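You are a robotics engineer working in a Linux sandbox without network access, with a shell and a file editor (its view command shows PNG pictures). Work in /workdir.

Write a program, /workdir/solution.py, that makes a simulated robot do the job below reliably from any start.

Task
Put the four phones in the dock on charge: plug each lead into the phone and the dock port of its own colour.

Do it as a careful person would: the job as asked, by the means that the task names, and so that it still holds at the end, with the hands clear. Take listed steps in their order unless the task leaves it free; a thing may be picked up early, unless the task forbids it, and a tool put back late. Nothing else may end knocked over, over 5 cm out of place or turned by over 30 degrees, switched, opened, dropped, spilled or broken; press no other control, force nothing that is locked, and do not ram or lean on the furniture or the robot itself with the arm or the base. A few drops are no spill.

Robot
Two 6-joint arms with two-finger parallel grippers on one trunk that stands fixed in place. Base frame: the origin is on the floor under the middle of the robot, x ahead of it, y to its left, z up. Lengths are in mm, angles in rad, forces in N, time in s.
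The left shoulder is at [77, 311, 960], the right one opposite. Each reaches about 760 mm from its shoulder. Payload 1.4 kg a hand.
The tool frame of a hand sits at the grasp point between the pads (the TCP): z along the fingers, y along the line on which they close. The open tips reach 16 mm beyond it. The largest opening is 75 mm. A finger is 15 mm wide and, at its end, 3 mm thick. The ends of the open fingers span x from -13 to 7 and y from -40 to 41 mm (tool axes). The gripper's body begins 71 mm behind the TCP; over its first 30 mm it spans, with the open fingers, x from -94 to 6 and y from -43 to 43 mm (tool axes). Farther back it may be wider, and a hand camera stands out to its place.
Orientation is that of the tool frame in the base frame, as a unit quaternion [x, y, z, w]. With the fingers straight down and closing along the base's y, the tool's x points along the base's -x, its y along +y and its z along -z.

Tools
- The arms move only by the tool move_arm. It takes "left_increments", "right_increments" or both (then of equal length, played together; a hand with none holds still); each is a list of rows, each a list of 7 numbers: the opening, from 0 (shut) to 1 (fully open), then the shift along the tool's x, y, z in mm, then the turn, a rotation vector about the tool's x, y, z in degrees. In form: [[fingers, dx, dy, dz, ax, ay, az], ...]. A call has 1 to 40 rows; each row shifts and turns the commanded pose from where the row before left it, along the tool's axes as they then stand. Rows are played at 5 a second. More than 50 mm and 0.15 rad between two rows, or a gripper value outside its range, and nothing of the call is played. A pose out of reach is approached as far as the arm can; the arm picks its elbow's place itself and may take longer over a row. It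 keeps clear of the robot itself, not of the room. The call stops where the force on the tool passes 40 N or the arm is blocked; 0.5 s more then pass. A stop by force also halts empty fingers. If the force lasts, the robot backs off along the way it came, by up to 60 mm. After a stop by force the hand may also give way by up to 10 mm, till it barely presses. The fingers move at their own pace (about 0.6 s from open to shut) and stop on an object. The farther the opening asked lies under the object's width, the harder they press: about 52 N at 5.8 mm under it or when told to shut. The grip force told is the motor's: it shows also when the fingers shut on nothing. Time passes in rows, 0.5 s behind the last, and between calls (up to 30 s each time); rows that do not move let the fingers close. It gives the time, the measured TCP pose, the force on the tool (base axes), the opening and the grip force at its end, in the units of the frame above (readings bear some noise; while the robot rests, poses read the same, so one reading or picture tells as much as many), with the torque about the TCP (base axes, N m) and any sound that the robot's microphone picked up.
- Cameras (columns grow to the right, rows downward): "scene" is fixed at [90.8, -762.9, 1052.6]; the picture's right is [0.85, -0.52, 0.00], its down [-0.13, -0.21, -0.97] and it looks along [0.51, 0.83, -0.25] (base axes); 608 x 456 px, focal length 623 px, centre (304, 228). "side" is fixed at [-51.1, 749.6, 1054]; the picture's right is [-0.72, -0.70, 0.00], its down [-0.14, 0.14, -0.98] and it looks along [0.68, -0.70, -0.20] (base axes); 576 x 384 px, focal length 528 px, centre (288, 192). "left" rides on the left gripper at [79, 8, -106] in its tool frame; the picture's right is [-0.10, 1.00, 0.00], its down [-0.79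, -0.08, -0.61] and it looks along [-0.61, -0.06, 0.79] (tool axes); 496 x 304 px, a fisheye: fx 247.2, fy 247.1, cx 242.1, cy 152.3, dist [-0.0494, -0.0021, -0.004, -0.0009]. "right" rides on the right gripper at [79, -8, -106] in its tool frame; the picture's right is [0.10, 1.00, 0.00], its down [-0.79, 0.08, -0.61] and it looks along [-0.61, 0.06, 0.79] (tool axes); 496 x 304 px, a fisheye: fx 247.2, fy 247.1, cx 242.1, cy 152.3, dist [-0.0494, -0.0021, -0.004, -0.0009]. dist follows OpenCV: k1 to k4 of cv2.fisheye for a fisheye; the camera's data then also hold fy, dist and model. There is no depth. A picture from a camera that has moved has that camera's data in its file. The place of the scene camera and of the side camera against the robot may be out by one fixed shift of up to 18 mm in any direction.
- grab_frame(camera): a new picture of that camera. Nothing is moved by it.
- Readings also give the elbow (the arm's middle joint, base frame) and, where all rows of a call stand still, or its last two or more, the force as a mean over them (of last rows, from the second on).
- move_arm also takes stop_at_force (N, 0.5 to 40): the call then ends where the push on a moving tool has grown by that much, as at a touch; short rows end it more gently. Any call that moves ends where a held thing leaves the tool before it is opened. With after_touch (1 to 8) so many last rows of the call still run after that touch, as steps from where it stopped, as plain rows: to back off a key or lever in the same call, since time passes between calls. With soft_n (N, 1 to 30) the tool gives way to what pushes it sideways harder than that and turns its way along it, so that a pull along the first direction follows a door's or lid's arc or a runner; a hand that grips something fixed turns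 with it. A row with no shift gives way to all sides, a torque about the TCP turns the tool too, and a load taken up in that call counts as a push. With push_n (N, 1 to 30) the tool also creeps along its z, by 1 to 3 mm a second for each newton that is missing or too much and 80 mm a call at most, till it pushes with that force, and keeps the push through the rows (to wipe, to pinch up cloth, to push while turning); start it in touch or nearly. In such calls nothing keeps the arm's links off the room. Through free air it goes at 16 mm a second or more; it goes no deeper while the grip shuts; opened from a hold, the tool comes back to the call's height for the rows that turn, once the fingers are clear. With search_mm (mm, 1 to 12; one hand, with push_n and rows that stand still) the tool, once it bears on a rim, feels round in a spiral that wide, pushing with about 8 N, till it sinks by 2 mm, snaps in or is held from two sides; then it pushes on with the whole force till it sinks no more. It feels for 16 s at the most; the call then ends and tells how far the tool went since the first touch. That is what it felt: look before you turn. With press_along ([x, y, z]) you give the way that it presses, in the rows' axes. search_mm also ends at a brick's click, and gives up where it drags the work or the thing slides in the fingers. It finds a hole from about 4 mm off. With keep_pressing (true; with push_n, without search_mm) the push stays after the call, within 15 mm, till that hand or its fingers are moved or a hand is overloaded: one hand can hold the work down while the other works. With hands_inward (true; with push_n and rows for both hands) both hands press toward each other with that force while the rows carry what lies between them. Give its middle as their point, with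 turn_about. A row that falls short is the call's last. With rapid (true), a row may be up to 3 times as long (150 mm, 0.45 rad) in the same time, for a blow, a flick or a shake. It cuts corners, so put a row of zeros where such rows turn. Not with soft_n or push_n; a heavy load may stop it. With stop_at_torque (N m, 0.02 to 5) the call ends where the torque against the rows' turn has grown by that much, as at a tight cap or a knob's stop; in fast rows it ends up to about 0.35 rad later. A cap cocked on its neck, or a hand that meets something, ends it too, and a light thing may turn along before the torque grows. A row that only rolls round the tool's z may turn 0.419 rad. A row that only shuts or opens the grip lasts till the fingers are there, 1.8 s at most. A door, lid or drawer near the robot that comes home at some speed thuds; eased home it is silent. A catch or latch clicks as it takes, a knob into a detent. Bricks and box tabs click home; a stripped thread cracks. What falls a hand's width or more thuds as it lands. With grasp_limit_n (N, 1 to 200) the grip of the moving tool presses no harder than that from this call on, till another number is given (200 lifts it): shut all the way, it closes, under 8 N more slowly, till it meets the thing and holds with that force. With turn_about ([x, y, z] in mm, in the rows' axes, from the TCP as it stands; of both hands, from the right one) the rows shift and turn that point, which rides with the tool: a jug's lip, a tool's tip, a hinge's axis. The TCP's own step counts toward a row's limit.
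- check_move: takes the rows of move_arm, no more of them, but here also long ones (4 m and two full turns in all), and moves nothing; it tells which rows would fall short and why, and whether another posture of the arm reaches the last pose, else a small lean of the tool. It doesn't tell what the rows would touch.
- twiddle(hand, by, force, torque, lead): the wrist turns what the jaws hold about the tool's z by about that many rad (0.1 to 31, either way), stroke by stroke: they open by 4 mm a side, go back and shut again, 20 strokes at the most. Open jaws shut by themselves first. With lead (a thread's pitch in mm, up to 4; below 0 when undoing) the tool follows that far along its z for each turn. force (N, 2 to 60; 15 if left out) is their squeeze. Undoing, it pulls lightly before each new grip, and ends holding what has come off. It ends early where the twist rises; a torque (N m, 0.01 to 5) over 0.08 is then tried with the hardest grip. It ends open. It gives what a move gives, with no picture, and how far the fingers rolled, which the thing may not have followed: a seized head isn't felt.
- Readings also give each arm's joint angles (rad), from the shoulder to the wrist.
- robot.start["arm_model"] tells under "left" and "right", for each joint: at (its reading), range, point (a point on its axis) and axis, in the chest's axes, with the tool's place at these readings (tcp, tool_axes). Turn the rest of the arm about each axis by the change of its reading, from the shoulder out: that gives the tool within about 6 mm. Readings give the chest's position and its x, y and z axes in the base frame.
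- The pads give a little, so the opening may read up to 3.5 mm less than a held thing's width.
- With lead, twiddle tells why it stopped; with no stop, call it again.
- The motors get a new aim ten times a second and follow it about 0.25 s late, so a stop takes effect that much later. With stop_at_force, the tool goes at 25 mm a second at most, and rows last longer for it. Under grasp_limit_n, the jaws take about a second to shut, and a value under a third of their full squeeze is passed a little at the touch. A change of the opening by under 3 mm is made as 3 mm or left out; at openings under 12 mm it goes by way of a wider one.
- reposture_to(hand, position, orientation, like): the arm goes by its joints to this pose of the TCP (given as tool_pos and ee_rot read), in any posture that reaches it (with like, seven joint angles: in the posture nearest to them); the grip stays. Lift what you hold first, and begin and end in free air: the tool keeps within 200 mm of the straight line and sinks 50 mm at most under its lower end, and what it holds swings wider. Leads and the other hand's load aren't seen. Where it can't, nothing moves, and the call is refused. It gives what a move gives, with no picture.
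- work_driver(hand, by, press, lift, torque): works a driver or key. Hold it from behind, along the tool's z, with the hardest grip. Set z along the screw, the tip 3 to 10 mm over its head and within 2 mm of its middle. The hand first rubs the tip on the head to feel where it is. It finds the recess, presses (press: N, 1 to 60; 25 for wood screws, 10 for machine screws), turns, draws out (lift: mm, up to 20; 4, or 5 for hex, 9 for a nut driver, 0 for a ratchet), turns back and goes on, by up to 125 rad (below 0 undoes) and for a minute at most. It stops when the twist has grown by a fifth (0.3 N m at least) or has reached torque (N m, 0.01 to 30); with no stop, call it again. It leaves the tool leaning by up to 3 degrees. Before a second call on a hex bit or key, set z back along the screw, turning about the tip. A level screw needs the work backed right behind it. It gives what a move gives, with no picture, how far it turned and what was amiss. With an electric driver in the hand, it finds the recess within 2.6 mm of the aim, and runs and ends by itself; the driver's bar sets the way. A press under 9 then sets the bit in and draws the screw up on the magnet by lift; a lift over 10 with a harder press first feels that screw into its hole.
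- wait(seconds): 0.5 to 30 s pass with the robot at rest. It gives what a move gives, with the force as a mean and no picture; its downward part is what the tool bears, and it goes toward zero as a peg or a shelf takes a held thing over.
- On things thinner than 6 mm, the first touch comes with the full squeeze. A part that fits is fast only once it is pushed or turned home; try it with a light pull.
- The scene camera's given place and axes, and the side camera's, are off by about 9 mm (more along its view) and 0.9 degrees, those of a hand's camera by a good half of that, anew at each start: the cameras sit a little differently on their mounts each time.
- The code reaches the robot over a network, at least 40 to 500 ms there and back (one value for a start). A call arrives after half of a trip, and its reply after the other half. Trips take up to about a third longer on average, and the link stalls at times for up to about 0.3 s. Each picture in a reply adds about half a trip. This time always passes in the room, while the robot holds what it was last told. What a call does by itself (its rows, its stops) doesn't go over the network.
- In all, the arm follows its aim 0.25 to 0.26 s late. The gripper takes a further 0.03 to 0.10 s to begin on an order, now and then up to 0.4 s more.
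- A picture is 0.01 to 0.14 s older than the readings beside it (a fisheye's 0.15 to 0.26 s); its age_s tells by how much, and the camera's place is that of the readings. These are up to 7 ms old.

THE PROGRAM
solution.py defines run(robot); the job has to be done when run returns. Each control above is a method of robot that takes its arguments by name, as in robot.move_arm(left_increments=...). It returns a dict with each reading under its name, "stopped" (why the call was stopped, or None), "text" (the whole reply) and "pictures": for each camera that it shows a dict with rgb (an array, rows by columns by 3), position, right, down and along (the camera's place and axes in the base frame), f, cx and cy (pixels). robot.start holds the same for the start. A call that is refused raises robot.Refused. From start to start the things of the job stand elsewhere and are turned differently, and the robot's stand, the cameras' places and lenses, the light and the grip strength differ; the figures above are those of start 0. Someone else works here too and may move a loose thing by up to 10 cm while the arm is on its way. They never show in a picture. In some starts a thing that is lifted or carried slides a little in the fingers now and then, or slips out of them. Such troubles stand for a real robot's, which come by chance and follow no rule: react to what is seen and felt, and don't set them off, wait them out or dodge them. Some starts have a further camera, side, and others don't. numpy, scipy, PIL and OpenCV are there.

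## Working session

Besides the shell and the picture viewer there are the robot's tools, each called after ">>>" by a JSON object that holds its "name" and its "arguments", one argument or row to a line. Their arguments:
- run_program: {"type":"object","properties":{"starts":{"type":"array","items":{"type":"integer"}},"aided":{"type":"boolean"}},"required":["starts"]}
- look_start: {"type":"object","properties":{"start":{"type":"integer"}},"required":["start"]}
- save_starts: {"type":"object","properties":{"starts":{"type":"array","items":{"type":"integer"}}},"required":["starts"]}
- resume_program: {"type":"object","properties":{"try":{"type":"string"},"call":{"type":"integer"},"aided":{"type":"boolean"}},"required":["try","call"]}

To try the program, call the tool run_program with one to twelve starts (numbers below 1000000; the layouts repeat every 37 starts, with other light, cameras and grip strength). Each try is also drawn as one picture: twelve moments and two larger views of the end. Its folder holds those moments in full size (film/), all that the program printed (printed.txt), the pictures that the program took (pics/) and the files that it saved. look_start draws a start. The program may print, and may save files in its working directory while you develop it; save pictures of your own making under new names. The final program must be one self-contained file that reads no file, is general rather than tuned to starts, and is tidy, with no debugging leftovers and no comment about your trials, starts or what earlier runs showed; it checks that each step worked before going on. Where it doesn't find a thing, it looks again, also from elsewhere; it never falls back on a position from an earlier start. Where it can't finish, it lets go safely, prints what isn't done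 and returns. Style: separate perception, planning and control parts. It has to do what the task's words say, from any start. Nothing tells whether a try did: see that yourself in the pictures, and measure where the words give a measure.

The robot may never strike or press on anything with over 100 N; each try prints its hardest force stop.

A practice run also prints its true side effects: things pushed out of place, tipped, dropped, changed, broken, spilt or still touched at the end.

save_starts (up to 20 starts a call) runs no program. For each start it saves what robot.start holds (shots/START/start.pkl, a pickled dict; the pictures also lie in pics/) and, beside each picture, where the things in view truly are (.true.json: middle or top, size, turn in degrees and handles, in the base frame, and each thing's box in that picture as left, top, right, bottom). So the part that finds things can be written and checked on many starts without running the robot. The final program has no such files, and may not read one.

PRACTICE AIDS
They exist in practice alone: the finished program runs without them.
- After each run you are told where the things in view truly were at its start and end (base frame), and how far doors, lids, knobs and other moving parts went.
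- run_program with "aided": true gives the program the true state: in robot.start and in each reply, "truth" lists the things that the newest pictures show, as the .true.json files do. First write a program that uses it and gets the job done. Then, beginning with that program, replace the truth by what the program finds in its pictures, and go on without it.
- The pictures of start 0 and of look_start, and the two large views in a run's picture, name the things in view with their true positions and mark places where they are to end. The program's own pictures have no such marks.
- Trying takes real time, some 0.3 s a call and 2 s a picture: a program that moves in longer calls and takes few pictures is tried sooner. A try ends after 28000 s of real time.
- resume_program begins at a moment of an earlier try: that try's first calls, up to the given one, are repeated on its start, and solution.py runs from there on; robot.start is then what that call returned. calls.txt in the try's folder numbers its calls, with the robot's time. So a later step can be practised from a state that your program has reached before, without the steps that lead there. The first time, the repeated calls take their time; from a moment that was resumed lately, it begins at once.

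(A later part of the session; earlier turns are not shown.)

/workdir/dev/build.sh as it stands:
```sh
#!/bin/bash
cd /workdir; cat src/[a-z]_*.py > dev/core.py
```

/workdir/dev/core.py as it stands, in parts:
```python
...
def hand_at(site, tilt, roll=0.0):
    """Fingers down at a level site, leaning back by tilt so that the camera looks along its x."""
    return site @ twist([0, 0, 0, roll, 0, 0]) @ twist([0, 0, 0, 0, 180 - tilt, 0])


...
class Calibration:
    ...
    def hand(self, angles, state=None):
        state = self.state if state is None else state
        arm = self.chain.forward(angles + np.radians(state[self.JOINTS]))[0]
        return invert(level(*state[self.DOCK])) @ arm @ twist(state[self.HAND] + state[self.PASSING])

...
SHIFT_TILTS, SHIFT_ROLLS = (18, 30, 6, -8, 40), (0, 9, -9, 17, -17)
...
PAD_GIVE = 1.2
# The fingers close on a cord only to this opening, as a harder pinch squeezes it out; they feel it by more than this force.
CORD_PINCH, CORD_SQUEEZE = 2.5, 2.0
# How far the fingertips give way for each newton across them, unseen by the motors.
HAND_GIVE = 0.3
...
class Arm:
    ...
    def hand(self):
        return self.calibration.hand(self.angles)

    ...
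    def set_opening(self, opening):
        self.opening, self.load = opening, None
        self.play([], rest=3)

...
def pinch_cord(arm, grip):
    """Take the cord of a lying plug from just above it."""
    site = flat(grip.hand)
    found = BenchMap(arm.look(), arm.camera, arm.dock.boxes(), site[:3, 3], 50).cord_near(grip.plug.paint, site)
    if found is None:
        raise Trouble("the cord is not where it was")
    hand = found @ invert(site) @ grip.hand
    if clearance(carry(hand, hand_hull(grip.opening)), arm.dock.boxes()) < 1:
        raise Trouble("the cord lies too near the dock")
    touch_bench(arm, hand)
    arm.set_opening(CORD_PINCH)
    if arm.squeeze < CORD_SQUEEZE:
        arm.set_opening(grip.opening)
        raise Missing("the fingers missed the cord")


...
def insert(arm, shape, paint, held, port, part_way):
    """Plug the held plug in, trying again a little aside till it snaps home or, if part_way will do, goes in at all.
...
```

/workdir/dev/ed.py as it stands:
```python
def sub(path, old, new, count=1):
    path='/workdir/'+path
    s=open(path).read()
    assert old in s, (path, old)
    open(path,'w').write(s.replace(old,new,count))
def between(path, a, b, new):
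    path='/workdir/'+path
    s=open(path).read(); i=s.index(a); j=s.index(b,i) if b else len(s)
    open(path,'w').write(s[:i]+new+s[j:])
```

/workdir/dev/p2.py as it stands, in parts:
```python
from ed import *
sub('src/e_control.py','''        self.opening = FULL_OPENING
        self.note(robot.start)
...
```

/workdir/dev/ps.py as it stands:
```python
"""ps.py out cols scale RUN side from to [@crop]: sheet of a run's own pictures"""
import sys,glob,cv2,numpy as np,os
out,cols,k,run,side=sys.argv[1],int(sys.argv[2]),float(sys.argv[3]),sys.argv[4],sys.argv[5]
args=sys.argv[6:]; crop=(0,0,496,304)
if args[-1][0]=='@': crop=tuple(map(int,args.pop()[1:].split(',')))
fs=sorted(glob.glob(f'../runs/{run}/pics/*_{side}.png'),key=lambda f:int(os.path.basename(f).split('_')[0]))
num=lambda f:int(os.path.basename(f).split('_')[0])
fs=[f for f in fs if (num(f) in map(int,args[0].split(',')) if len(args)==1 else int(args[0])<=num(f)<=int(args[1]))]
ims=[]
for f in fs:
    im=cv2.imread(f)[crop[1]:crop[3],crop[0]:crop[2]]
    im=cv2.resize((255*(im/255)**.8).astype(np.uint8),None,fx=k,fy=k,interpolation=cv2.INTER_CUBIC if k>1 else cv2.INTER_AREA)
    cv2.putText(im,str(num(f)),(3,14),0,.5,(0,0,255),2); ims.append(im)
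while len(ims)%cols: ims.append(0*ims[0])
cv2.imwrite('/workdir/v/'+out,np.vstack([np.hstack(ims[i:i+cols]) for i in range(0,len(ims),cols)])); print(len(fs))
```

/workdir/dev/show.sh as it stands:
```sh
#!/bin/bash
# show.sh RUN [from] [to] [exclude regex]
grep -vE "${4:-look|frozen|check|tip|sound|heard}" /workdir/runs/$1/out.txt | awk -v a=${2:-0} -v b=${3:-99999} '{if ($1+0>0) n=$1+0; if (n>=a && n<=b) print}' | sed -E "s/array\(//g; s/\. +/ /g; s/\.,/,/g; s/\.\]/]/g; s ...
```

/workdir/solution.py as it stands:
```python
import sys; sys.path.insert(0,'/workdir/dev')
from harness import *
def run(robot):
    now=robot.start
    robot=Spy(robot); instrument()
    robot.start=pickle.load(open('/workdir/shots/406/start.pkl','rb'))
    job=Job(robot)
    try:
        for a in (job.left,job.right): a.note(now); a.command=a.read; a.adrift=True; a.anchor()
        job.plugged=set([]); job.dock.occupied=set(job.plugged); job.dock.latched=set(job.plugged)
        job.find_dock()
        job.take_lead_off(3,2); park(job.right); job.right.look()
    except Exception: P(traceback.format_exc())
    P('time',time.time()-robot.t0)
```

```bash
cd /workdir; cp bak/core_102.py solution.py; W=220 bash dev/show.sh 109_start406 40 9999 "look|frozen|check" | tail -30; cd dev; python3 ps.py h406.png 3 0.85 109_start406 right 40 200
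```

```text
 59 touch [9.8 -232.7 -0.2 82.1 -30.8 0.7] aim [11.1 -234 ] [2.1 -2.3 6 ]
60 pinched 3.0 4.4
 !! 61 stopped in row 1 (right hand): the held thing left the tool; the commanded pose is now the measured one []
63 TROUBLE in put_down the right arm stopped short (stopped in row 1 (right hand): the held thing left the tool; the commanded pose is now the measured one)
Traceback (most recent call last):
 File "solution.py", line 12, in run
 File "/workdir/dev/harness.py", line 64, in g
 try: r=f(*a,**k)
 ~^^^^^^^^
 File "/workdir/dev/core.py", line 1901, in take_lead_off
 self.use(arm, upper, grip)
 ~~~~~~~~^^^^^^^^^^^^^^^^^^
 File "/workdir/dev/core.py", line 2093, in use
 put_down(arm, grip.way)
 ~~~~~~~~^^^^^^^^^^^^^^^
 File "/workdir/dev/harness.py", line 64, in g
 try: r=f(*a,**k)
 ~^^^^^^^^
 File "/workdir/dev/core.py", line 1641, in put_down
 arm.move(*way[:-1]
 ~~~~~~~~^^^^^^^^^^^
 File "/workdir/dev/core.py", line 1348, in move
 self.play([self.reading_for(hand) for hand in hands], speed, rest=4)
 ~~~~~~~~~^^^^^^^^^^^^^^^^^^^^^^^^^^^^^^^^^^^^^^^^^^^^^^^^^^^^^^^^^^^
 File "/workdir/dev/core.py", line 1334, in play
 raise Trouble(f"the {self.side} arm stopped short ({reply[stopped] or out of reach})")
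core.Trouble: the right arm stopped short (stopped in row 1 (right hand): the held thing left the tool; the commanded pose is now the measured one)

time 36.05708575248718
6
```

View /workdir/v/h406.png

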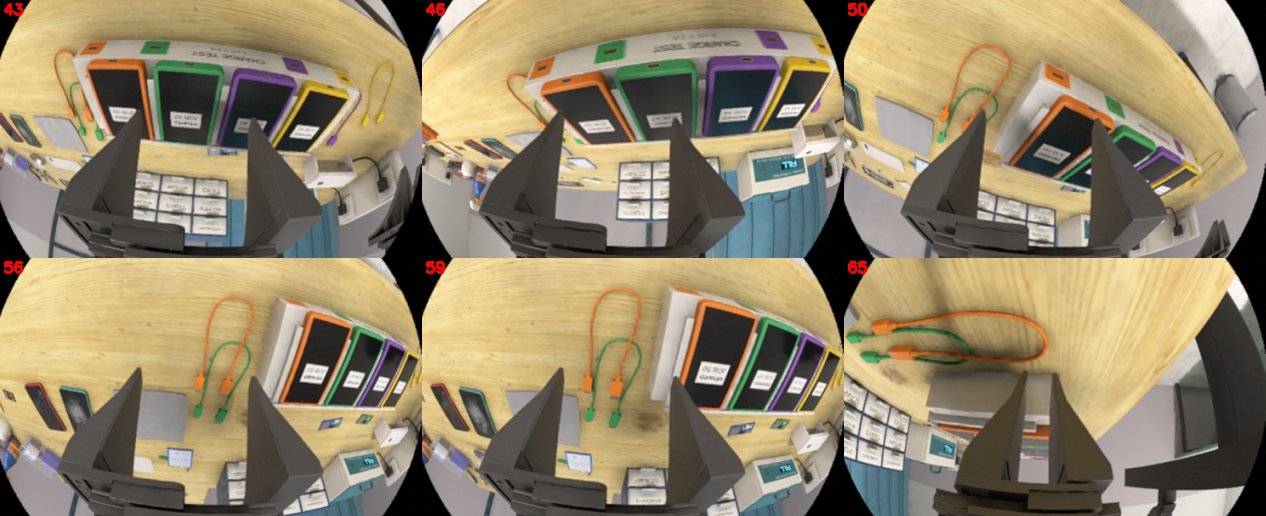

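```bash
cd /workdir; cat > dev/ed_tmp.py <<'X'
import sys; sys.path.insert(0,'dev')
from ed import *
sub('src/e_control.py','''# The fingers close on a cord only to this opening, as a harder pinch squeezes it out; they feel it by more than this force.
CORD_PINCH, CORD_SQUEEZE = 2.5, 2.0
''','''# Fingers that lean far hold a cord by the very corner of their tips, from where a hard pinch squeezes it out:
# beyond this lean they close only to this opening, and feel the cord by more than this force.
FAR_LEAN, LIGHT_PINCH, CORD_SQUEEZE = 35.0, 2.5, 2.0
''')
sub('src/e_control.py','''    arm.set_opening(CORD_PINCH)
''','''    arm.set_opening(LIGHT_PINCH if -hand[2, 2] < np.cos(np.radians(FAR_LEAN)) else 0)
''')
X
python3 dev/ed_tmp.py; bash dev/build.sh; cp dev/core.py solution.py; cp dev/core.py bak/core_110.py; rm -rf bak/src_110; cp -r src bak/src_110; diff bak/core_102.py solution.py; python3 - <<'X'
import sys; sys.path.insert(0,'/workdir')
from solution import *
for t in SHIFT_TILTS:
    print(t,[bool(-hand_at(np.eye(4),t,r)[2,2]<np.cos(np.radians(FAR_LEAN))) for r in SHIFT_ROLLS])
X
grep -h "grasp_force" -r runs/109_start406/out.txt | head -1; grep -h pinched runs/0[6-9]*/out.txt | wc -l
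```

```text
1254a1255,1257
> # Fingers that lean far hold a cord by the very corner of their tips, from where a hard pinch squeezes it out:
> # beyond this lean they close only to this opening, and feel the cord by more than this force.
> FAR_LEAN, LIGHT_PINCH, CORD_SQUEEZE = 35.0, 2.5, 2.0
1282c1285
<         self.width = reply[self.side + "_gripper_width"]
---
>         self.width, self.squeeze = reply[self.side + "_gripper_width"], reply[self.side + "_grasp_force"]
1630c1633,1636
<     arm.set_opening(0)
---
>     arm.set_opening(LIGHT_PINCH if -hand[2, 2] < np.cos(np.radians(FAR_LEAN)) else 0)
>     if arm.squeeze < CORD_SQUEEZE:
>         arm.set_opening(grip.opening)
>         raise Missing("the fingers missed the cord")
18 [False, False, False, False, False]
30 [False, False, False, False, False]
6 [False, False, False, False, False]
-8 [False, False, False, False, False]
40 [True, True, True, True, True]
69
```

>>> {"name": "run_program", "arguments": {
  "starts": [442,443,444,445,446,447,448,449,450,451,452,453]
}}

```text
start 442: the program ran to its end; ended at 951 s after 611 calls; force stops 0; side effects: none; picture: runs/110_start442/film.png
truly, at the start (base frame, mm): yellow lead middle [400.0, 427.0, 722.0]; wide yellow plug middle [469.0, 483.0, 724.0], turned -65.0 degrees; slim yellow plug middle [487.0, 445.0, 724.0], turned -65.0 degrees; purple lead middle [383.0, 357.0, 722.0]; wide purple plug middle [469.0, 379.0, 724.0], turned -89.0 degrees; slim purple plug middle [469.0, 337.0, 724.0], turned -89.0 degrees; green lead middle [413.0, -140.0, 722.0]; wide green plug middle [496.0, -109.0, 724.0], turned -83.0 degrees; slim green plug middle [501.0, -150.0, 724.0], turned -83.0 degrees; orange lead middle [359.0, -198.0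, 722.0]; wide orange plug middle [447.0, -196.0, 724.0], turned -103.0 degrees; slim orange plug middle [438.0, -237.0, 724.0], turned -103.0 degrees; ultraviolet curing lamp plug middle [640.0, 658.0, 805.0], turned 0.0 degrees; teal phone middle [665.0, -390.0, 724.0], turned 86.0 degrees; ultraviolet curing lamp cord middle [636.0, 584.0, 732.0]; red phone middle [665.0, -500.0, 724.0], turned 98.0 degrees
truly, at the end (base frame, mm): yellow lead middle [302.0, 253.0, 737.0]; wide yellow plug middle [384.0, 274.0, 742.0], turned -93.0 degrees; slim yellow plug middle [382.0, 233.0, 771.0], turned -93.0 degrees; purple lead middle [298.0, 179.0, 734.0]; wide purple plug middle [380.0, 193.0, 742.0], turned -93.0 degrees; slim purple plug middle [378.0, 153.0, 771.0], turned -93.0 degrees; green lead middle [294.0, 43.0, 739.0]; wide green plug middle [371.0, 29.0, 742.0], turned -94.0 degrees; slim green plug middle [373.0, 70.0, 771.0], turned -93.0 degrees; orange lead middle [290.0, -29.0, 738.0]; wide orange plug middle [366.0, -53.0, 742.0], turned -93.0 degrees; slim orange plug middle [369.0, -13.0, 771.0], turned -93.0 degrees; yellow phone middle [464.0, 229.0, 771.0], turned -93.0 degrees; curing lamp key middle [645.0, 390.0, 784.0], slid to -0.0 (shut 0.0, open 2.0); ultraviolet curing lamp middle [645.0, 430.0, 752.0], turned -90.0 degrees; purple phone middle [460.0, 148.0, 771.0], turned -93.0 degrees
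truly, parts that move: curing lamp key slides from 0 (shut) to 2 (open) mm: -0 at the start, -0 to -0 on the way, -0 at the end
Setback: the plug is not between the fingers.

start 443: the program ran to its end; ended at 939 s after 671 calls; force stops 0; side effects: none; picture: runs/110_start443/film.png
truly, at the start (base frame, mm): yellow lead middle [399.0, 353.0, 722.0]; wide yellow plug middle [464.0, 413.0, 724.0], turned -61.0 degrees; slim yellow plug middle [484.0, 376.0, 724.0], turned -61.0 degrees; purple lead middle [478.0, 300.0, 722.0]; wide purple plug middle [560.0, 332.0, 724.0], turned -83.0 degrees; slim purple plug middle [566.0, 290.0, 724.0], turned -83.0 degrees; green lead middle [534.0, -156.0, 722.0]; wide green plug middle [622.0, -150.0, 724.0], turned -99.0 degrees; slim green plug middle [616.0, -191.0, 724.0], turned -99.0 degrees; orange lead middle [469.0, -165.0, 723.0]; wide orange plug middle [556.0, -152.0, 725.0], turned -95.0 degrees; slim orange plug middle [552.0, -194.0, 724.0], turned -95.0 degrees; yellow phone middle [467.0, 198.0, 771.0], turned -89.0 degrees; purple phone middle [468.0, 116.0, 771.0], turned -89.0 degrees; charging dock middle [472.0, 76.0, 748.0], turned -89.0 degrees; green phone middle [469.0, 34.0, 771.0], turned -89.0 degrees
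truly, at the end (base frame, mm): yellow lead middle [305.0, 210.0, 736.0]; wide yellow plug middle [384.0, 239.0, 742.0], turned -89.0 degrees; slim yellow plug middle [385.0, 198.0, 771.0], turned -89.0 degrees; purple lead middle [307.0, 130.0, 731.0]; wide purple plug middle [385.0, 156.0, 742.0], turned -89.0 degrees; slim purple plug middle [386.0, 116.0, 771.0], turned -89.0 degrees; green lead middle [311.0, -4.0, 741.0]; wide green plug middle [388.0, -8.0, 742.0], turned -90.0 degrees; slim green plug middle [387.0, 32.0, 771.0], turned -89.0 degrees; orange lead middle [311.0, -73.0, 739.0]; wide orange plug middle [389.0, -90.0, 742.0], turned -89.0 degrees; slim orange plug middle [389.0, -49.0, 771.0], turned -89.0 degrees; yellow phone middle [467.0, 199.0, 771.0], turned -89.0 degrees; curing lamp key middle [645.0, 340.0, 784.0], slid to -0.0 (shut 0.0, open 2.0); ultraviolet curing lamp middle [645.0, 380.0, 752.0], turned -90.0 degrees; microfibre cloth middle [646.0, -277.0, 723.0], its own corners [[715.0, -344.0, 723.0], [711.0, -214.0, 725.0], [581.0, -213.0, 723.0], [585.0, -342.0, 723.0]], 100% lying open
truly, parts that move: curing lamp key slides from 0 (shut) to 2 (open) mm: -0 at the start, -0 to -0 on the way, -0 at the end; new phone battery pull tab turns from -9 (shut) to 180 (open) degrees: -9 at the start, -9 to -9 on the way, -9 at the end

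start 444: the program ran to its end; ended at 1044 s after 622 calls; force stops 0; side effects: none; picture: runs/110_start444/film.png
truly, at the start (base frame, mm): yellow lead middle [561.0, 348.0, 722.0]; wide yellow plug middle [623.0, 411.0, 724.0], turned -58.0 degrees; slim yellow plug middle [645.0, 375.0, 724.0], turned -58.0 degrees; purple lead middle [439.0, 256.0, 722.0]; wide purple plug middle [526.0, 267.0, 724.0], turned -96.0 degrees; slim purple plug middle [522.0, 225.0, 724.0], turned -96.0 degrees; green lead middle [677.0, -239.0, 722.0]; wide green plug middle [757.0, -203.0, 724.0], turned -80.0 degrees; slim green plug middle [765.0, -244.0, 724.0], turned -80.0 degrees; orange lead middle [518.0, -383.0, 722.0]; wide orange plug middle [590.0, -331.0, 724.0], turned -68.0 degrees; slim orange plug middle [606.0, -370.0, 724.0], turned -68.0 degrees; ultraviolet curing lamp plug middle [740.0, 558.0, 805.0], turned 0.0 degrees
truly, at the end (base frame, mm): yellow lead middle [412.0, 148.0, 735.0]; wide yellow plug middle [494.0, 170.0, 742.0], turned -94.0 degrees; slim yellow plug middle [491.0, 129.0, 771.0], turned -94.0 degrees; purple lead middle [407.0, 67.0, 734.0]; wide purple plug middle [488.0, 88.0, 742.0], turned -94.0 degrees; slim purple plug middle [485.0, 48.0, 771.0], turned -94.0 degrees; green lead middle [407.0, -66.0, 735.0]; wide green plug middle [478.0, -76.0, 742.0], turned -94.0 degrees; slim green plug middle [481.0, -35.0, 771.0], turned -94.0 degrees; orange lead middle [397.0, -134.0, 738.0]; wide orange plug middle [473.0, -158.0, 742.0], turned -94.0 degrees; slim orange plug middle [475.0, -118.0, 771.0], turned -94.0 degrees; yellow phone middle [573.0, 124.0, 771.0], turned -94.0 degrees; curing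 lamp key middle [745.0, 290.0, 784.0], slid to -0.0 (shut 0.0, open 2.0); ultraviolet curing lamp middle [745.0, 330.0, 752.0], turned -90.0 degrees; orange phone middle [557.0, -123.0, 771.0], turned -94.0 degrees
truly, parts that move: curing lamp key slides from 0 (shut) to 2 (open) mm: -0 at the start, -0 to -0 on the way, -0 at the end; new phone battery pull tab turns from -9 (shut) to 180 (open) degrees: -9 at the start, -9 to -9 on the way, -9 at the end

start 445: the program ran to its end; ended at 1225 s after 813 calls; force stops 1, the hardest at 40 N; side effects: none; picture: runs/110_start445/film.png
truly, at the start (base frame, mm): yellow lead middle [418.0, 466.0, 722.0]; wide yellow plug middle [506.0, 459.0, 724.0], turned -109.0 degrees; slim yellow plug middle [493.0, 419.0, 724.0], turned -109.0 degrees; purple lead middle [523.0, 345.0, 722.0]; wide purple plug middle [611.0, 342.0, 724.0], turned -106.0 degrees; slim purple plug middle [600.0, 301.0, 724.0], turned -106.0 degrees; green lead middle [495.0, -143.0, 722.0]; wide green plug middle [581.0, -158.0, 724.0], turned -114.0 degrees; slim green plug middle [565.0, -197.0, 724.0], turned -114.0 degrees; orange lead middle [439.0, -253.0, 722.0]; wide orange plug middle [520.0, -287.0, 724.0], turned -127.0 degrees; slim orange plug middle [495.0, -321.0, 724.0], turned -127.0 degrees; orange phone middle [547.0, -49.0, 771.0], turned -87.0 degrees; green phone middle [543.0, 33.0, 771.0], turned -87.0 degrees; charging dock middle [545.0, 74.0, 749.0], turned -87.0 degrees; purple phone middle [540.0, 115.0, 771.0], turned -87.0 degrees
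truly, at the end (base frame, mm): yellow lead middle [373.0, 223.0, 735.0]; wide yellow plug middle [452.0, 253.0, 742.0], turned -88.0 degrees; slim yellow plug middle [454.0, 212.0, 771.0], turned -88.0 degrees; purple lead middle [376.0, 142.0, 735.0]; wide purple plug middle [455.0, 171.0, 742.0], turned -88.0 degrees; slim purple plug middle [457.0, 131.0, 771.0], turned -88.0 degrees; green lead middle [383.0, 21.0, 741.0]; wide green plug middle [462.0, 7.0, 742.0], turned -88.0 degrees; slim green plug middle [461.0, 48.0, 771.0], turned -88.0 degrees; orange lead middle [386.0, -60.0, 742.0]; wide orange plug middle [465.0, -75.0, 742.0], turned -88.0 degrees; slim orange plug middle [464.0, -33.0, 771.0], turned -88.0 degrees; yellow phone middle [536.0, 215.0, 771.0], turned -88.0 degrees; ultraviolet curing lamp middle [695.0, 380.0, 752.0], turned -90.0 degrees; microfibre cloth middle [696.0, -277.0, 723.0], its own corners [[765.0, -344.0, 723.0], [761.0, -214.0, 725.0], [631.0, -213.0, 723.0], [635.0, -342.0, 723.0]], 100% lying open; orange phone middle [546.0, -30.0, 771.0], turned -88.0 degrees
truly, parts that move: curing lamp key slides from 0 (shut) to 2 (open) mm: -0 at the start, -0 to -0 on the way, -0 at the end

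start 446: the program ran to its end; ended at 1123 s after 652 calls; force stops 0; side effects: none; picture: runs/110_start446/film.png
truly, at the start (base frame, mm): yellow lead middle [398.0, 293.0, 722.0]; wide yellow plug middle [489.0, 299.0, 725.0], turned -99.0 degrees; slim yellow plug middle [476.0, 253.0, 724.0], turned -103.0 degrees; purple lead middle [513.0, 277.0, 722.0]; wide purple plug middle [598.0, 259.0, 724.0], turned -115.0 degrees; slim purple plug middle [582.0, 221.0, 724.0], turned -116.0 degrees; green lead middle [400.0, -300.0, 722.0]; wide green plug middle [486.0, -284.0, 724.0], turned -93.0 degrees; slim green plug middle [484.0, -326.0, 724.0], turned -93.0 degrees; orange lead middle [514.0, -338.0, 722.0]; wide orange plug middle [595.0, -315.0, 724.0], turned -127.0 degrees; slim orange plug middle [570.0, -348.0, 724.0], turned -127.0 degrees; yellow phone middle [501.0, 93.0, 771.0], turned -84.0 degrees; purple phone middle [509.0, 11.0, 771.0], turned -84.0 degrees; charging dock middle [516.0, -29.0, 748.0], turned -84.0 degrees; green phone middle [517.0, -71.0, 771.0], turned -84.0 degrees
truly, at the end (base frame, mm): yellow lead middle [338.0, 91.0, 736.0]; wide yellow plug middle [415.0, 125.0, 742.0], turned -84.0 degrees; slim yellow plug middle [420.0, 85.0, 771.0], turned -84.0 degrees; purple lead middle [346.0, 11.0, 734.0]; wide purple plug middle [424.0, 44.0, 742.0], turned -84.0 degrees; slim purple plug middle [427.0, 4.0, 771.0], turned -84.0 degrees; green lead middle [362.0, -117.0, 741.0]; wide green plug middle [440.0, -120.0, 742.0], turned -85.0 degrees; slim green plug middle [436.0, -79.0, 771.0], turned -84.0 degrees; orange lead middle [371.0, -201.0, 745.0]; wide orange plug middle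 [448.0, -201.0, 742.0], turned -84.0 degrees; slim orange plug middle [444.0, -160.0, 771.0], turned -84.0 degrees; orange phone middle [526.0, -152.0, 771.0], turned -84.0 degrees; microfibre cloth middle [696.0, -377.0, 723.0], its own corners [[765.0, -444.0, 723.0], [761.0, -314.0, 725.0], [631.0, -313.0, 723.0], [635.0, -442.0, 723.0]], 100% lying open; yellow phone middle [502.0, 93.0, 771.0], turned -84.0 degrees; green phone middle [518.0, -71.0, 771.0], turned -84.0 degrees
truly, parts that move: curing lamp key slides from 0 (shut) to 2 (open) mm: -0 at the start, -0 to -0 on the way, -0 at the end

start 447: the program ran to its end; ended at 1809 s after 1014 calls; force stops 0; side effects: none; picture: runs/110_start447/film.png
truly, at the start (base frame, mm): yellow lead middle [345.0, 436.0, 722.0]; wide yellow plug middle [424.0, 474.0, 724.0], turned -78.0 degrees; slim yellow plug middle [433.0, 433.0, 724.0], turned -78.0 degrees; purple lead middle [410.0, 351.0, 722.0]; wide purple plug middle [494.0, 377.0, 724.0], turned -86.0 degrees; slim purple plug middle [497.0, 336.0, 724.0], turned -86.0 degrees; green lead middle [414.0, -127.0, 722.0]; wide green plug middle [497.0, -98.0, 724.0], turned -85.0 degrees; slim green plug middle [502.0, -140.0, 724.0], turned -85.0 degrees; orange lead middle [282.0, -249.0, 722.0]; wide orange plug middle [346.0, -189.0, 724.0], turned -61.0 degrees; slim orange plug middle [367.0, -226.0, 724.0], turned -61.0 degrees; yellow phone middle [447.0, 245.0, 771.0], turned -93.0 degrees; orange phone middle [435.0, -1.0, 771.0], turned -93.0 degrees; purple phone middle [443.0, 163.0, 771.0], turned -93.0 degrees; green phone middle [439.0, 81.0, 771.0], turned -93.0 degrees
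truly, at the end (base frame, mm): yellow lead middle [286.0, 261.0, 738.0]; wide yellow plug middle [369.0, 285.0, 742.0], turned -91.0 degrees; slim yellow plug middle [368.0, 245.0, 771.0], turned -90.0 degrees; purple lead middle [286.0, 182.0, 738.0]; wide purple plug middle [368.0, 203.0, 742.0], turned -91.0 degrees; slim purple plug middle [367.0, 163.0, 771.0], turned -89.0 degrees; green lead middle [286.0, 78.0, 748.0]; wide green plug middle [367.0, 39.0, 742.0], turned -90.0 degrees; slim green plug middle [367.0, 80.0, 771.0], turned 89.0 degrees; orange lead middle [288.0, -27.0, 740.0]; wide orange plug middle [366.0, -43.0, 742.0], turned -91.0 degrees; slim orange plug middle [366.0, -2.0, 770.0], turned -90.0 degrees; curing lamp key middle [595.0, 390.0, 784.0], slid to -0.0 (shut 0.0, open 2.0); yellow phone middle [450.0, 244.0, 771.0], turned -91.0 degrees; ultraviolet curing lamp middle [595.0, 430.0, 752.0], turned -90.0 degrees; microfibre cloth middle [596.0, -227.0, 723.0], its own corners [[665.0, -294.0, 723.0], [661.0, -164.0, 725.0], [531.0, -163.0, 723.0], [535.0, -292.0, 723.0]], 100% lying open
truly, parts that move: curing lamp key slides from 0 (shut) to 2 (open) mm: -0 at the start, -0 to -0 on the way, -0 at the end

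start 448: the program ran to its end; ended at 1111 s after 789 calls; force stops 0; side effects: none; picture: runs/110_start448/film.png
truly, at the start (base frame, mm): yellow lead middle [379.0, 282.0, 722.0]; wide yellow plug middle [443.0, 342.0, 724.0], turned -60.0 degrees; slim yellow plug middle [464.0, 306.0, 724.0], turned -60.0 degrees; purple lead middle [459.0, 269.0, 725.0]; wide purple plug middle [543.0, 298.0, 724.0], turned -87.0 degrees; slim purple plug middle [545.0, 256.0, 724.0], turned -87.0 degrees; green lead middle [395.0, -234.0, 722.0]; wide green plug middle [479.0, -210.0, 724.0], turned -87.0 degrees; slim green plug middle [481.0, -252.0, 724.0], turned -87.0 degrees; orange lead middle [334.0, -331.0, 722.0]; wide orange plug middle [414.0, -293.0, 724.0], turned -79.0 degrees; slim orange plug middle [422.0, -334.0, 724.0], turned -79.0 degrees; orange phone middle [437.0, -104.0, 771.0], turned -99.0 degrees; green phone middle [450.0, -23.0, 771.0], turned -99.0 degrees; purple phone middle [462.0, 58.0, 771.0], turned -99.0 degrees; ultraviolet curing lamp plug middle [640.0, 558.0, 805.0], turned 0.0 degrees
truly, at the end (base frame, mm): yellow lead middle [326.0, 176.0, 737.0]; wide yellow plug middle [410.0, 190.0, 742.0], turned -99.0 degrees; slim yellow plug middle [404.0, 150.0, 771.0], turned -99.0 degrees; purple lead middle [315.0, 99.0, 737.0]; wide purple plug middle [398.0, 109.0, 742.0], turned -99.0 degrees; slim purple plug middle [392.0, 70.0, 771.0], turned -99.0 degrees; green lead middle [299.0, -25.0, 737.0]; wide green plug middle [373.0, -53.0, 742.0], turned -99.0 degrees; slim green plug middle [379.0, -14.0, 771.0], turned -97.0 degrees; orange lead middle [287.0, -102.0, 738.0]; wide orange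 plug middle [361.0, -134.0, 742.0], turned -99.0 degrees; slim orange plug middle [367.0, -93.0, 771.0], turned -99.0 degrees; curing lamp key middle [645.0, 290.0, 784.0], slid to -0.0 (shut 0.0, open 2.0); ultraviolet curing lamp middle [645.0, 330.0, 752.0], turned -90.0 degrees; yellow phone middle [486.0, 137.0, 771.0], turned -99.0 degrees; green circuit board middle [625.0, 180.0, 721.0], turned 85.0 degrees
truly, parts that move: curing lamp key slides from 0 (shut) to 2 (open) mm: -0 at the start, -0 to -0 on the way, -0 at the end
Setback: the wide plug measured 17.2 mm between the fingers.

start 449: the program ran to its end; ended at 890 s after 621 calls; force stops 0; side effects: none; picture: runs/110_start449/film.png
truly, at the start (base frame, mm): yellow lead middle [327.0, 364.0, 722.0]; wide yellow plug middle [392.0, 423.0, 724.0], turned -61.0 degrees; slim yellow plug middle [413.0, 387.0, 724.0], turned -61.0 degrees; purple lead middle [479.0, 288.0, 722.0]; wide purple plug middle [565.0, 308.0, 724.0], turned -91.0 degrees; slim purple plug middle [564.0, 266.0, 724.0], turned -91.0 degrees; green lead middle [543.0, -187.0, 723.0]; wide green plug middle [622.0, -152.0, 724.0], turned -77.0 degrees; slim green plug middle [632.0, -193.0, 724.0], turned -77.0 degrees; orange lead middle [464.0, -200.0, 722.0]; wide orange plug middle [549.0, -179.0, 724.0], turned -90.0 degrees; slim orange plug middle [550.0, -221.0, 724.0], turned -90.0 degrees; ultraviolet curing lamp plug middle [640.0, 608.0, 805.0], turned 0.0 degrees
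truly, at the end (base frame, mm): yellow lead middle [328.0, 195.0, 736.0]; wide yellow plug middle [409.0, 220.0, 742.0], turned -91.0 degrees; slim yellow plug middle [408.0, 179.0, 771.0], turned -91.0 degrees; purple lead middle [326.0, 114.0, 735.0]; wide purple plug middle [407.0, 138.0, 742.0], turned -91.0 degrees; slim purple plug middle [406.0, 97.0, 771.0], turned -91.0 degrees; green lead middle [325.0, -8.0, 740.0]; wide green plug middle [403.0, -26.0, 742.0], turned -92.0 degrees; slim green plug middle [404.0, 14.0, 771.0], turned -91.0 degrees; orange lead middle [323.0, -89.0, 741.0]; wide orange plug middle [401.0, -108.0, 742.0], turned -92.0 degrees; slim orange plug middle [402.0, -68.0, 771.0], turned -91.0 degrees; yellow phone middle [490.0, 177.0, 771.0], turned -91.0 degrees; curing lamp key middle [645.0, 340.0, 784.0], slid to -0.0 (shut 0.0, open 2.0); ultraviolet curing lamp middle [645.0, 380.0, 752.0], turned -90.0 degrees; microfibre cloth middle [646.0, -277.0, 723.0], its own corners [[715.0, -344.0, 723.0], [711.0, -214.0, 725.0], [581.0, -213.0, 723.0], [585.0, -342.0, 723.0]], 100% lying open
truly, parts that move: curing lamp key slides from 0 (shut) to 2 (open) mm: -0 at the start, -0 to -0 on the way, -0 at the end; new phone battery pull tab turns from -9 (shut) to 180 (open) degrees: -9 at the start, -9 to -9 on the way, -9 at the end

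start 450: the program ran to its end; ended at 942 s after 604 calls; force stops 0; side effects: none; picture: runs/110_start450/film.png
truly, at the start (base frame, mm): yellow lead middle [341.0, 428.0, 722.0]; wide yellow plug middle [429.0, 422.0, 724.0], turned -108.0 degrees; slim yellow plug middle [416.0, 381.0, 724.0], turned -108.0 degrees; purple lead middle [308.0, 339.0, 722.0]; wide purple plug middle [395.0, 330.0, 724.0], turned -110.0 degrees; slim purple plug middle [381.0, 290.0, 724.0], turned -110.0 degrees; green lead middle [326.0, -182.0, 722.0]; wide green plug middle [412.0, -164.0, 724.0], turned -92.0 degrees; slim green plug middle [411.0, -206.0, 724.0], turned -92.0 degrees; orange lead middle [448.0, -219.0, 722.0]; wide orange plug middle [511.0, -152.0, 724.0], turned -75.0 degrees; slim orange plug middle [523.0, -193.0, 724.0], turned -75.0 degrees; yellow phone middle [437.0, 192.0, 771.0], turned -89.0 degrees; purple phone middle [439.0, 110.0, 771.0], turned -89.0 degrees; charging dock middle [443.0, 69.0, 748.0], turned -89.0 degrees; green phone middle [440.0, 28.0, 771.0], turned -89.0 degrees
truly, at the end (base frame, mm): yellow lead middle [275.0, 204.0, 736.0]; wide yellow plug middle [355.0, 232.0, 742.0], turned -89.0 degrees; slim yellow plug middle [356.0, 191.0, 771.0], turned -89.0 degrees; purple lead middle [276.0, 122.0, 735.0]; wide purple plug middle [356.0, 150.0, 742.0], turned -90.0 degrees; slim purple plug middle [357.0, 110.0, 771.0], turned -89.0 degrees; green lead middle [281.0, 2.0, 741.0]; wide green plug middle [360.0, -14.0, 742.0], turned -89.0 degrees; slim green plug middle [359.0, 26.0, 771.0], turned -89.0 degrees; orange lead middle [282.0, -88.0, 747.0]; wide orange plug middle [361.0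, -96.0, 742.0], turned -89.0 degrees; slim orange plug middle [361.0, -55.0, 771.0], turned -89.0 degrees; yellow phone middle [438.0, 192.0, 771.0], turned -89.0 degrees; curing lamp key middle [595.0, 340.0, 784.0], slid to -0.0 (shut 0.0, open 2.0); ultraviolet curing lamp middle [595.0, 380.0, 752.0], turned -90.0 degrees; microfibre cloth middle [596.0, -277.0, 723.0], its own corners [[665.0, -344.0, 723.0], [661.0, -214.0, 725.0], [531.0, -213.0, 723.0], [535.0, -342.0, 723.0]], 100% lying open
truly, parts that move: curing lamp key slides from 0 (shut) to 2 (open) mm: -0 at the start, -0 to -0 on the way, -0 at the end

start 451: the program ran to its end; ended at 900 s after 635 calls; force stops 0; side effects: none; picture: runs/110_start451/film.png
truly, at the start (base frame, mm): yellow lead middle [501.0, 459.0, 722.0]; wide yellow plug middle [589.0, 454.0, 724.0], turned -108.0 degrees; slim yellow plug middle [577.0, 413.0, 724.0], turned -108.0 degrees; purple lead middle [427.0, 392.0, 722.0]; wide purple plug middle [514.0, 382.0, 724.0], turned -110.0 degrees; slim purple plug middle [500.0, 343.0, 724.0], turned -110.0 degrees; green lead middle [675.0, -97.0, 722.0]; wide green plug middle [761.0, -77.0, 724.0], turned -91.0 degrees; slim green plug middle [761.0, -119.0, 724.0], turned -91.0 degrees; orange lead middle [455.0, -267.0, 722.0]; wide orange plug middle [522.0, -210.0, 724.0], turned -63.0 degrees; slim orange plug middle [541.0, -247.0, 724.0], turned -63.0 degrees; yellow phone middle [562.0, 242.0, 771.0], turned -87.0 degrees; purple phone middle [566.0, 160.0, 771.0], turned -87.0 degrees; green phone middle [570.0, 78.0, 771.0], turned -87.0 degrees; charging dock middle [571.0, 119.0, 748.0], turned -87.0 degrees
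truly, at the end (base frame, mm): yellow lead middle [399.0, 248.0, 735.0]; wide yellow plug middle [478.0, 279.0, 742.0], turned -87.0 degrees; slim yellow plug middle [480.0, 238.0, 771.0], turned -87.0 degrees; purple lead middle [404.0, 166.0, 734.0]; wide purple plug middle [482.0, 197.0, 742.0], turned -87.0 degrees; slim purple plug middle [484.0, 157.0, 771.0], turned -87.0 degrees; green lead middle [413.0, 51.0, 739.0]; wide green plug middle [491.0, 33.0, 742.0], turned -87.0 degrees; slim green plug middle [489.0, 75.0, 771.0], turned -87.0 degrees; orange lead middle [416.0, -33.0, 740.0]; wide orange plug middle [495.0, -49.0, 742.0], turned -87.0 degrees; slim orange plug middle [493.0, -8.0, 771.0], turned -87.0 degrees; yellow phone middle [563.0, 242.0, 771.0], turned -87.0 degrees; curing lamp key middle [745.0, 390.0, 784.0], slid to -0.0 (shut 0.0, open 2.0); ultraviolet curing lamp middle [745.0, 430.0, 752.0], turned -90.0 degrees; microfibre cloth middle [746.0, -227.0, 723.0], its own corners [[815.0, -294.0, 723.0], [811.0, -164.0, 725.0], [681.0, -162.0, 723.0], [685.0, -292.0, 723.0]], 100% lying open
truly, parts that move: curing lamp key slides from 0 (shut) to 2 (open) mm: -0 at the start, -0 to -0 on the way, -0 at the end

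start 452: the program ran to its end; ended at 885 s after 591 calls; force stops 0; side effects: none; picture: runs/110_start452/film.png
truly, at the start (base frame, mm): yellow lead middle [391.0, 366.0, 722.0]; wide yellow plug middle [469.0, 405.0, 724.0], turned -77.0 degrees; slim yellow plug middle [479.0, 365.0, 724.0], turned -78.0 degrees; purple lead middle [465.0, 314.0, 722.0]; wide purple plug middle [553.0, 307.0, 724.0], turned -108.0 degrees; slim purple plug middle [540.0, 267.0, 724.0], turned -108.0 degrees; green lead middle [541.0, -241.0, 726.0]; wide green plug middle [614.0, -191.0, 724.0], turned -70.0 degrees; slim green plug middle [629.0, -231.0, 724.0], turned -70.0 degrees; orange lead middle [461.0, -240.0, 722.0]; wide orange plug middle [546.0, -264.0, 724.0], turned -119.0 degrees; slim orange plug middle [526.0, -301.0, 724.0], turned -119.0 degrees; ultraviolet curing lamp plug middle [640.0, 558.0, 805.0], turned 0.0 degrees; ultraviolet curing lamp cord middle [636.0, 484.0, 732.0]; yellow phone middle [494.0, 144.0, 771.0], turned -95.0 degrees; orange phone middle [471.0, -101.0, 771.0], turned -95.0 degrees
truly, at the end (base frame, mm): yellow lead middle [333.0, 174.0, 737.0]; wide yellow plug middle [416.0, 193.0, 742.0], turned -95.0 degrees; slim yellow plug middle [412.0, 152.0, 771.0], turned -95.0 degrees; purple lead middle [326.0, 92.0, 736.0]; wide purple plug middle [408.0, 111.0, 742.0], turned -95.0 degrees; slim purple plug middle [405.0, 70.0, 771.0], turned -95.0 degrees; green lead middle [317.0, -33.0, 742.0]; wide green plug middle [393.0, -53.0, 742.0], turned -95.0 degrees; slim green plug middle [397.0, -12.0, 771.0], turned -95.0 degrees; orange lead middle [310.0, -109.0, 739.0]; wide orange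 plug middle [386.0, -134.0, 742.0], turned -95.0 degrees; slim orange plug middle [390.0, -94.0, 771.0], turned -95.0 degrees; curing lamp key middle [645.0, 290.0, 784.0], slid to -0.0 (shut 0.0, open 2.0); ultraviolet curing lamp middle [645.0, 330.0, 752.0], turned -90.0 degrees; yellow phone middle [494.0, 144.0, 771.0], turned -95.0 degrees; orange phone middle [472.0, -101.0, 771.0], turned -95.0 degrees
truly, parts that move: curing lamp key slides from 0 (shut) to 2 (open) mm: -0 at the start, -0 to -0 on the way, -0 at the end; new phone battery pull tab turns from -9 (shut) to 180 (open) degrees: -9 at the start, -9 to -9 on the way, -9 at the end

start 453: the program ran to its end; ended at 1441 s after 936 calls; force stops 1, the hardest at 40 N; side effects: none; picture: runs/110_start453/film.png
truly, at the start (base frame, mm): yellow lead middle [468.0, 382.0, 722.0]; wide yellow plug middle [544.0, 425.0, 724.0], turned -74.0 degrees; slim yellow plug middle [556.0, 384.0, 724.0], turned -74.0 degrees; purple lead middle [388.0, 310.0, 722.0]; wide purple plug middle [476.0, 307.0, 724.0], turned -106.0 degrees; slim purple plug middle [465.0, 266.0, 724.0], turned -106.0 degrees; green lead middle [461.0, -181.0, 722.0]; wide green plug middle [547.0, -167.0, 724.0], turned -94.0 degrees; slim green plug middle [545.0, -208.0, 724.0], turned -94.0 degrees; orange lead middle [360.0, -283.0, 722.0]; wide orange plug middle [441.0, -247.0, 724.0], turned -80.0 degrees; slim orange plug middle [448.0, -288.0, 724.0], turned -80.0 degrees; ultraviolet curing lamp plug middle [640.0, 608.0, 805.0], turned 0.0 degrees; ultraviolet curing lamp cord middle [636.0, 534.0, 732.0]; ultraviolet curing lamp middle [645.0, 380.0, 752.0], turned -90.0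 degrees; curing lamp key middle [645.0, 340.0, 784.0], slid to -0.0 (shut 0.0, open 2.0)
truly, at the end (base frame, mm): yellow lead middle [350.0, 185.0, 739.0]; wide yellow plug middle [432.0, 210.0, 742.0], turned -91.0 degrees; slim yellow plug middle [432.0, 169.0, 771.0], turned -90.0 degrees; purple lead middle [350.0, 103.0, 739.0]; wide purple plug middle [432.0, 128.0, 742.0], turned -91.0 degrees; slim purple plug middle [432.0, 88.0, 771.0], turned -90.0 degrees; green lead middle [352.0, -27.0, 743.0]; wide green plug middle [430.0, -36.0, 742.0], turned -91.0 degrees; slim green plug middle [431.0, 4.0, 771.0], turned -90.0 degrees; orange lead middle [351.0, -101.0, 742.0]; wide orange plug middle [430.0, -118.0, 742.0], turned -91.0 degrees; slim orange plug middle [430.0, -78.0, 771.0], turned -90.0 degrees; curing lamp key middle [645.0, 340.0, 784.0], slid to -0.0 (shut 0.0, open 2.0); ultraviolet curing lamp middle [645.0, 380.0, 752.0], turned -90.0 degrees; yellow phone middle [514.0, 168.0, 771.0], turned -90.0 degrees; microfibre cloth middle [646.0, -277.0, 723.0], its own corners [[715.0, -344.0, 723.0], [711.0, -214.0, 725.0], [581.0, -213.0, 723.0], [585.0, -342.0, 723.0]], 100% lying open
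truly, parts that move: curing lamp key slides from 0 (shut) to 2 (open) mm: -0 at the start, -0 to -0 on the way, -0 at the end
Setback: the right arm stopped short (stopped in row 2 (right hand): the force on the tool passed its limit at 40 N (the readings are from after the stop); the commanded pose is now the measured one).
Setback: the plug has tipped in the fingers.
Setback: the plug is not between the fingers.
Setback: the plug is not between the fingers.
```

```bash
cd /workdir && cmp solution.py bak/core_110.py && echo SAME; python3 -m py_compile solution.py && echo COMPILES; wc -l solution.py; ls -d runs/110_*; grep -nE "open\(|truth|pickle|imwrite|\.save\(" solution.py | head
```

```text
SAME
COMPILES
2160 solution.py
runs/110_start442
runs/110_start443
runs/110_start444
runs/110_start445
runs/110_start446
runs/110_start447
runs/110_start448
runs/110_start449
runs/110_start450
runs/110_start451
runs/110_start452
runs/110_start453
```

View /workdir/runs/110_start447/film.png

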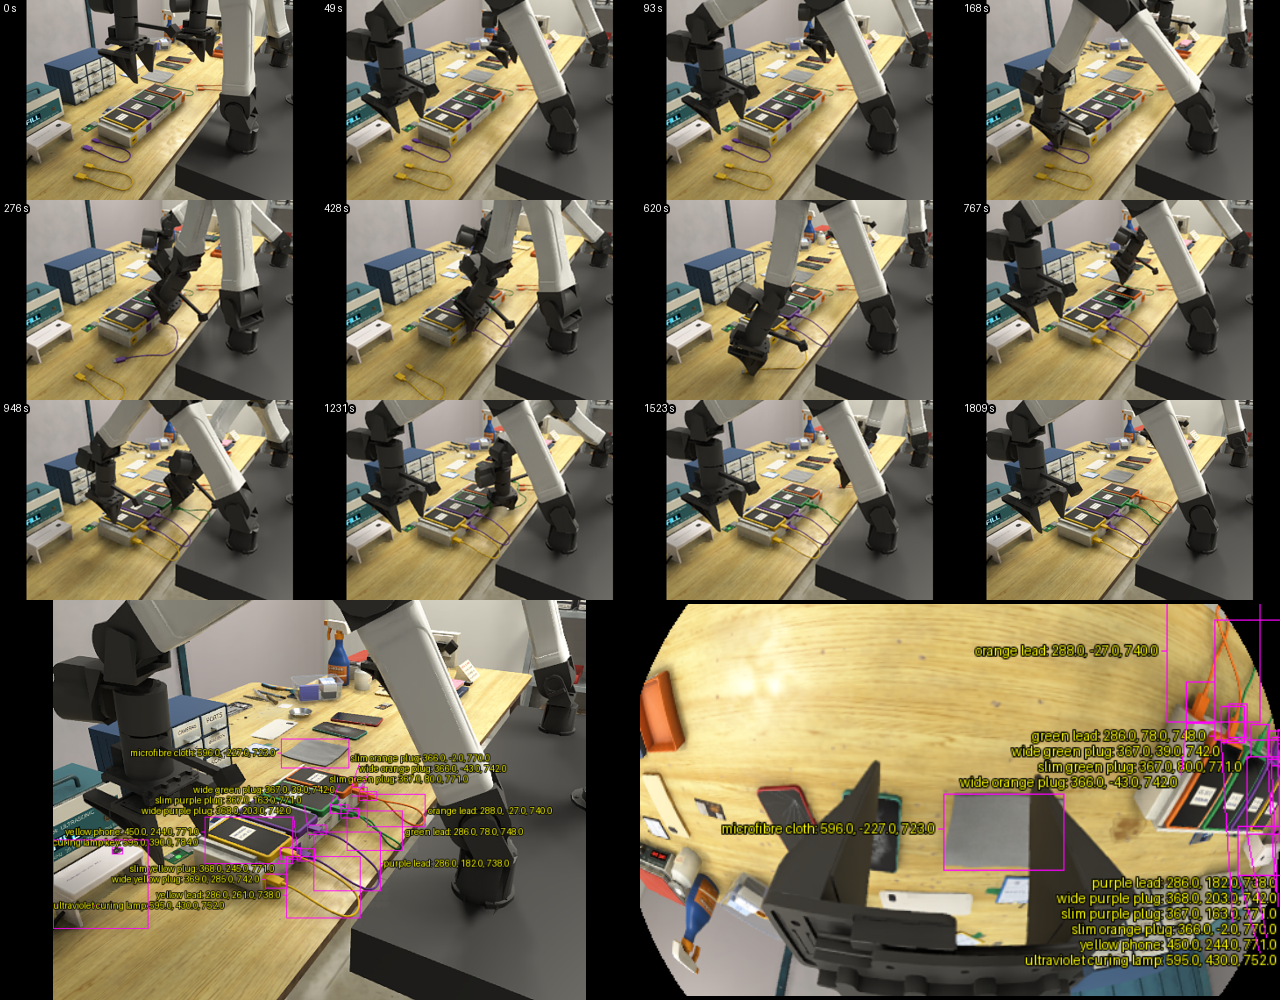

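View /workdir/runs/110_start453/film.png

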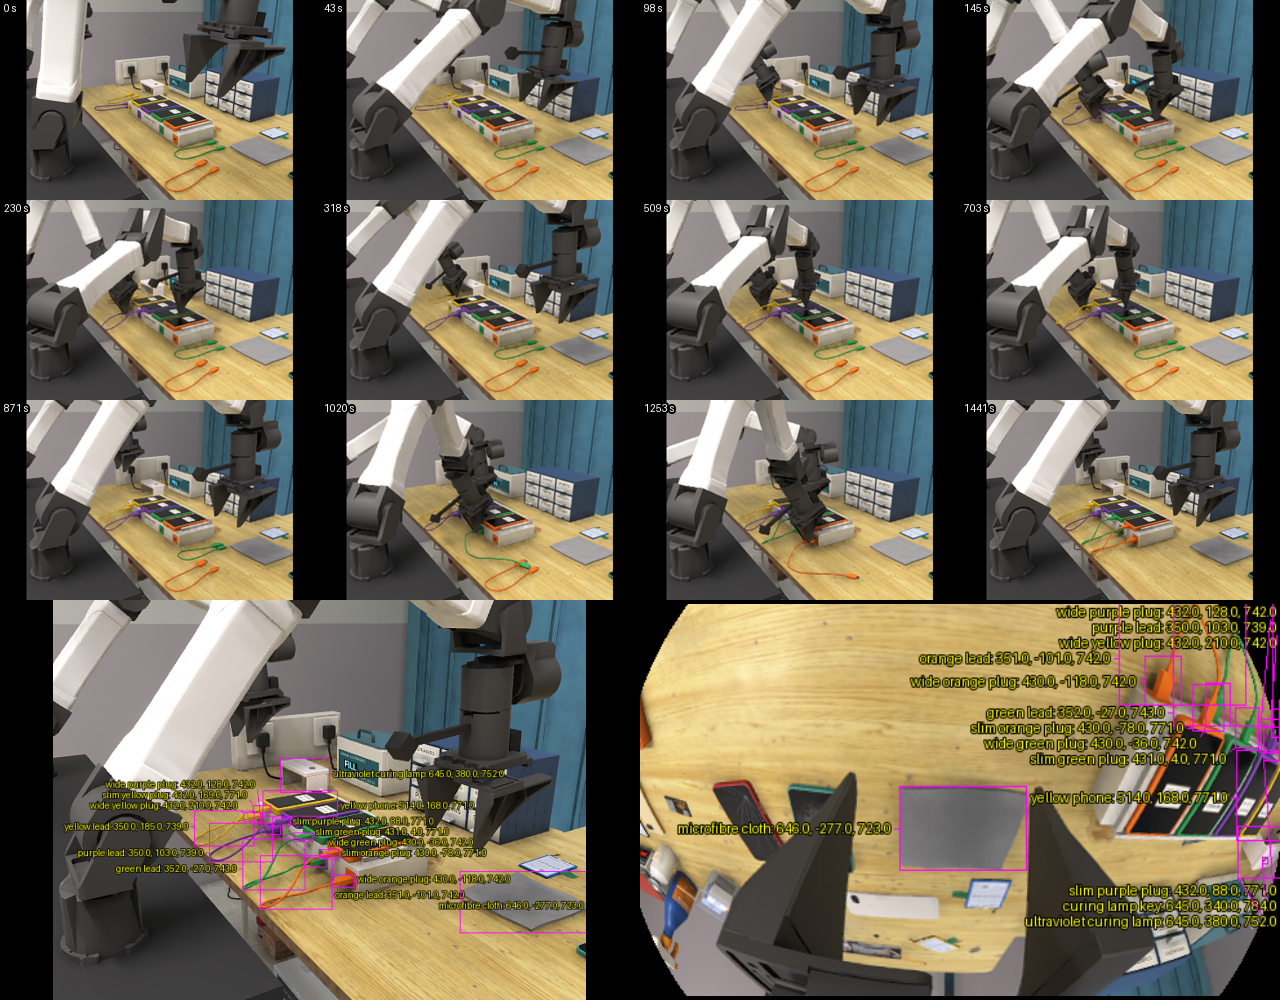

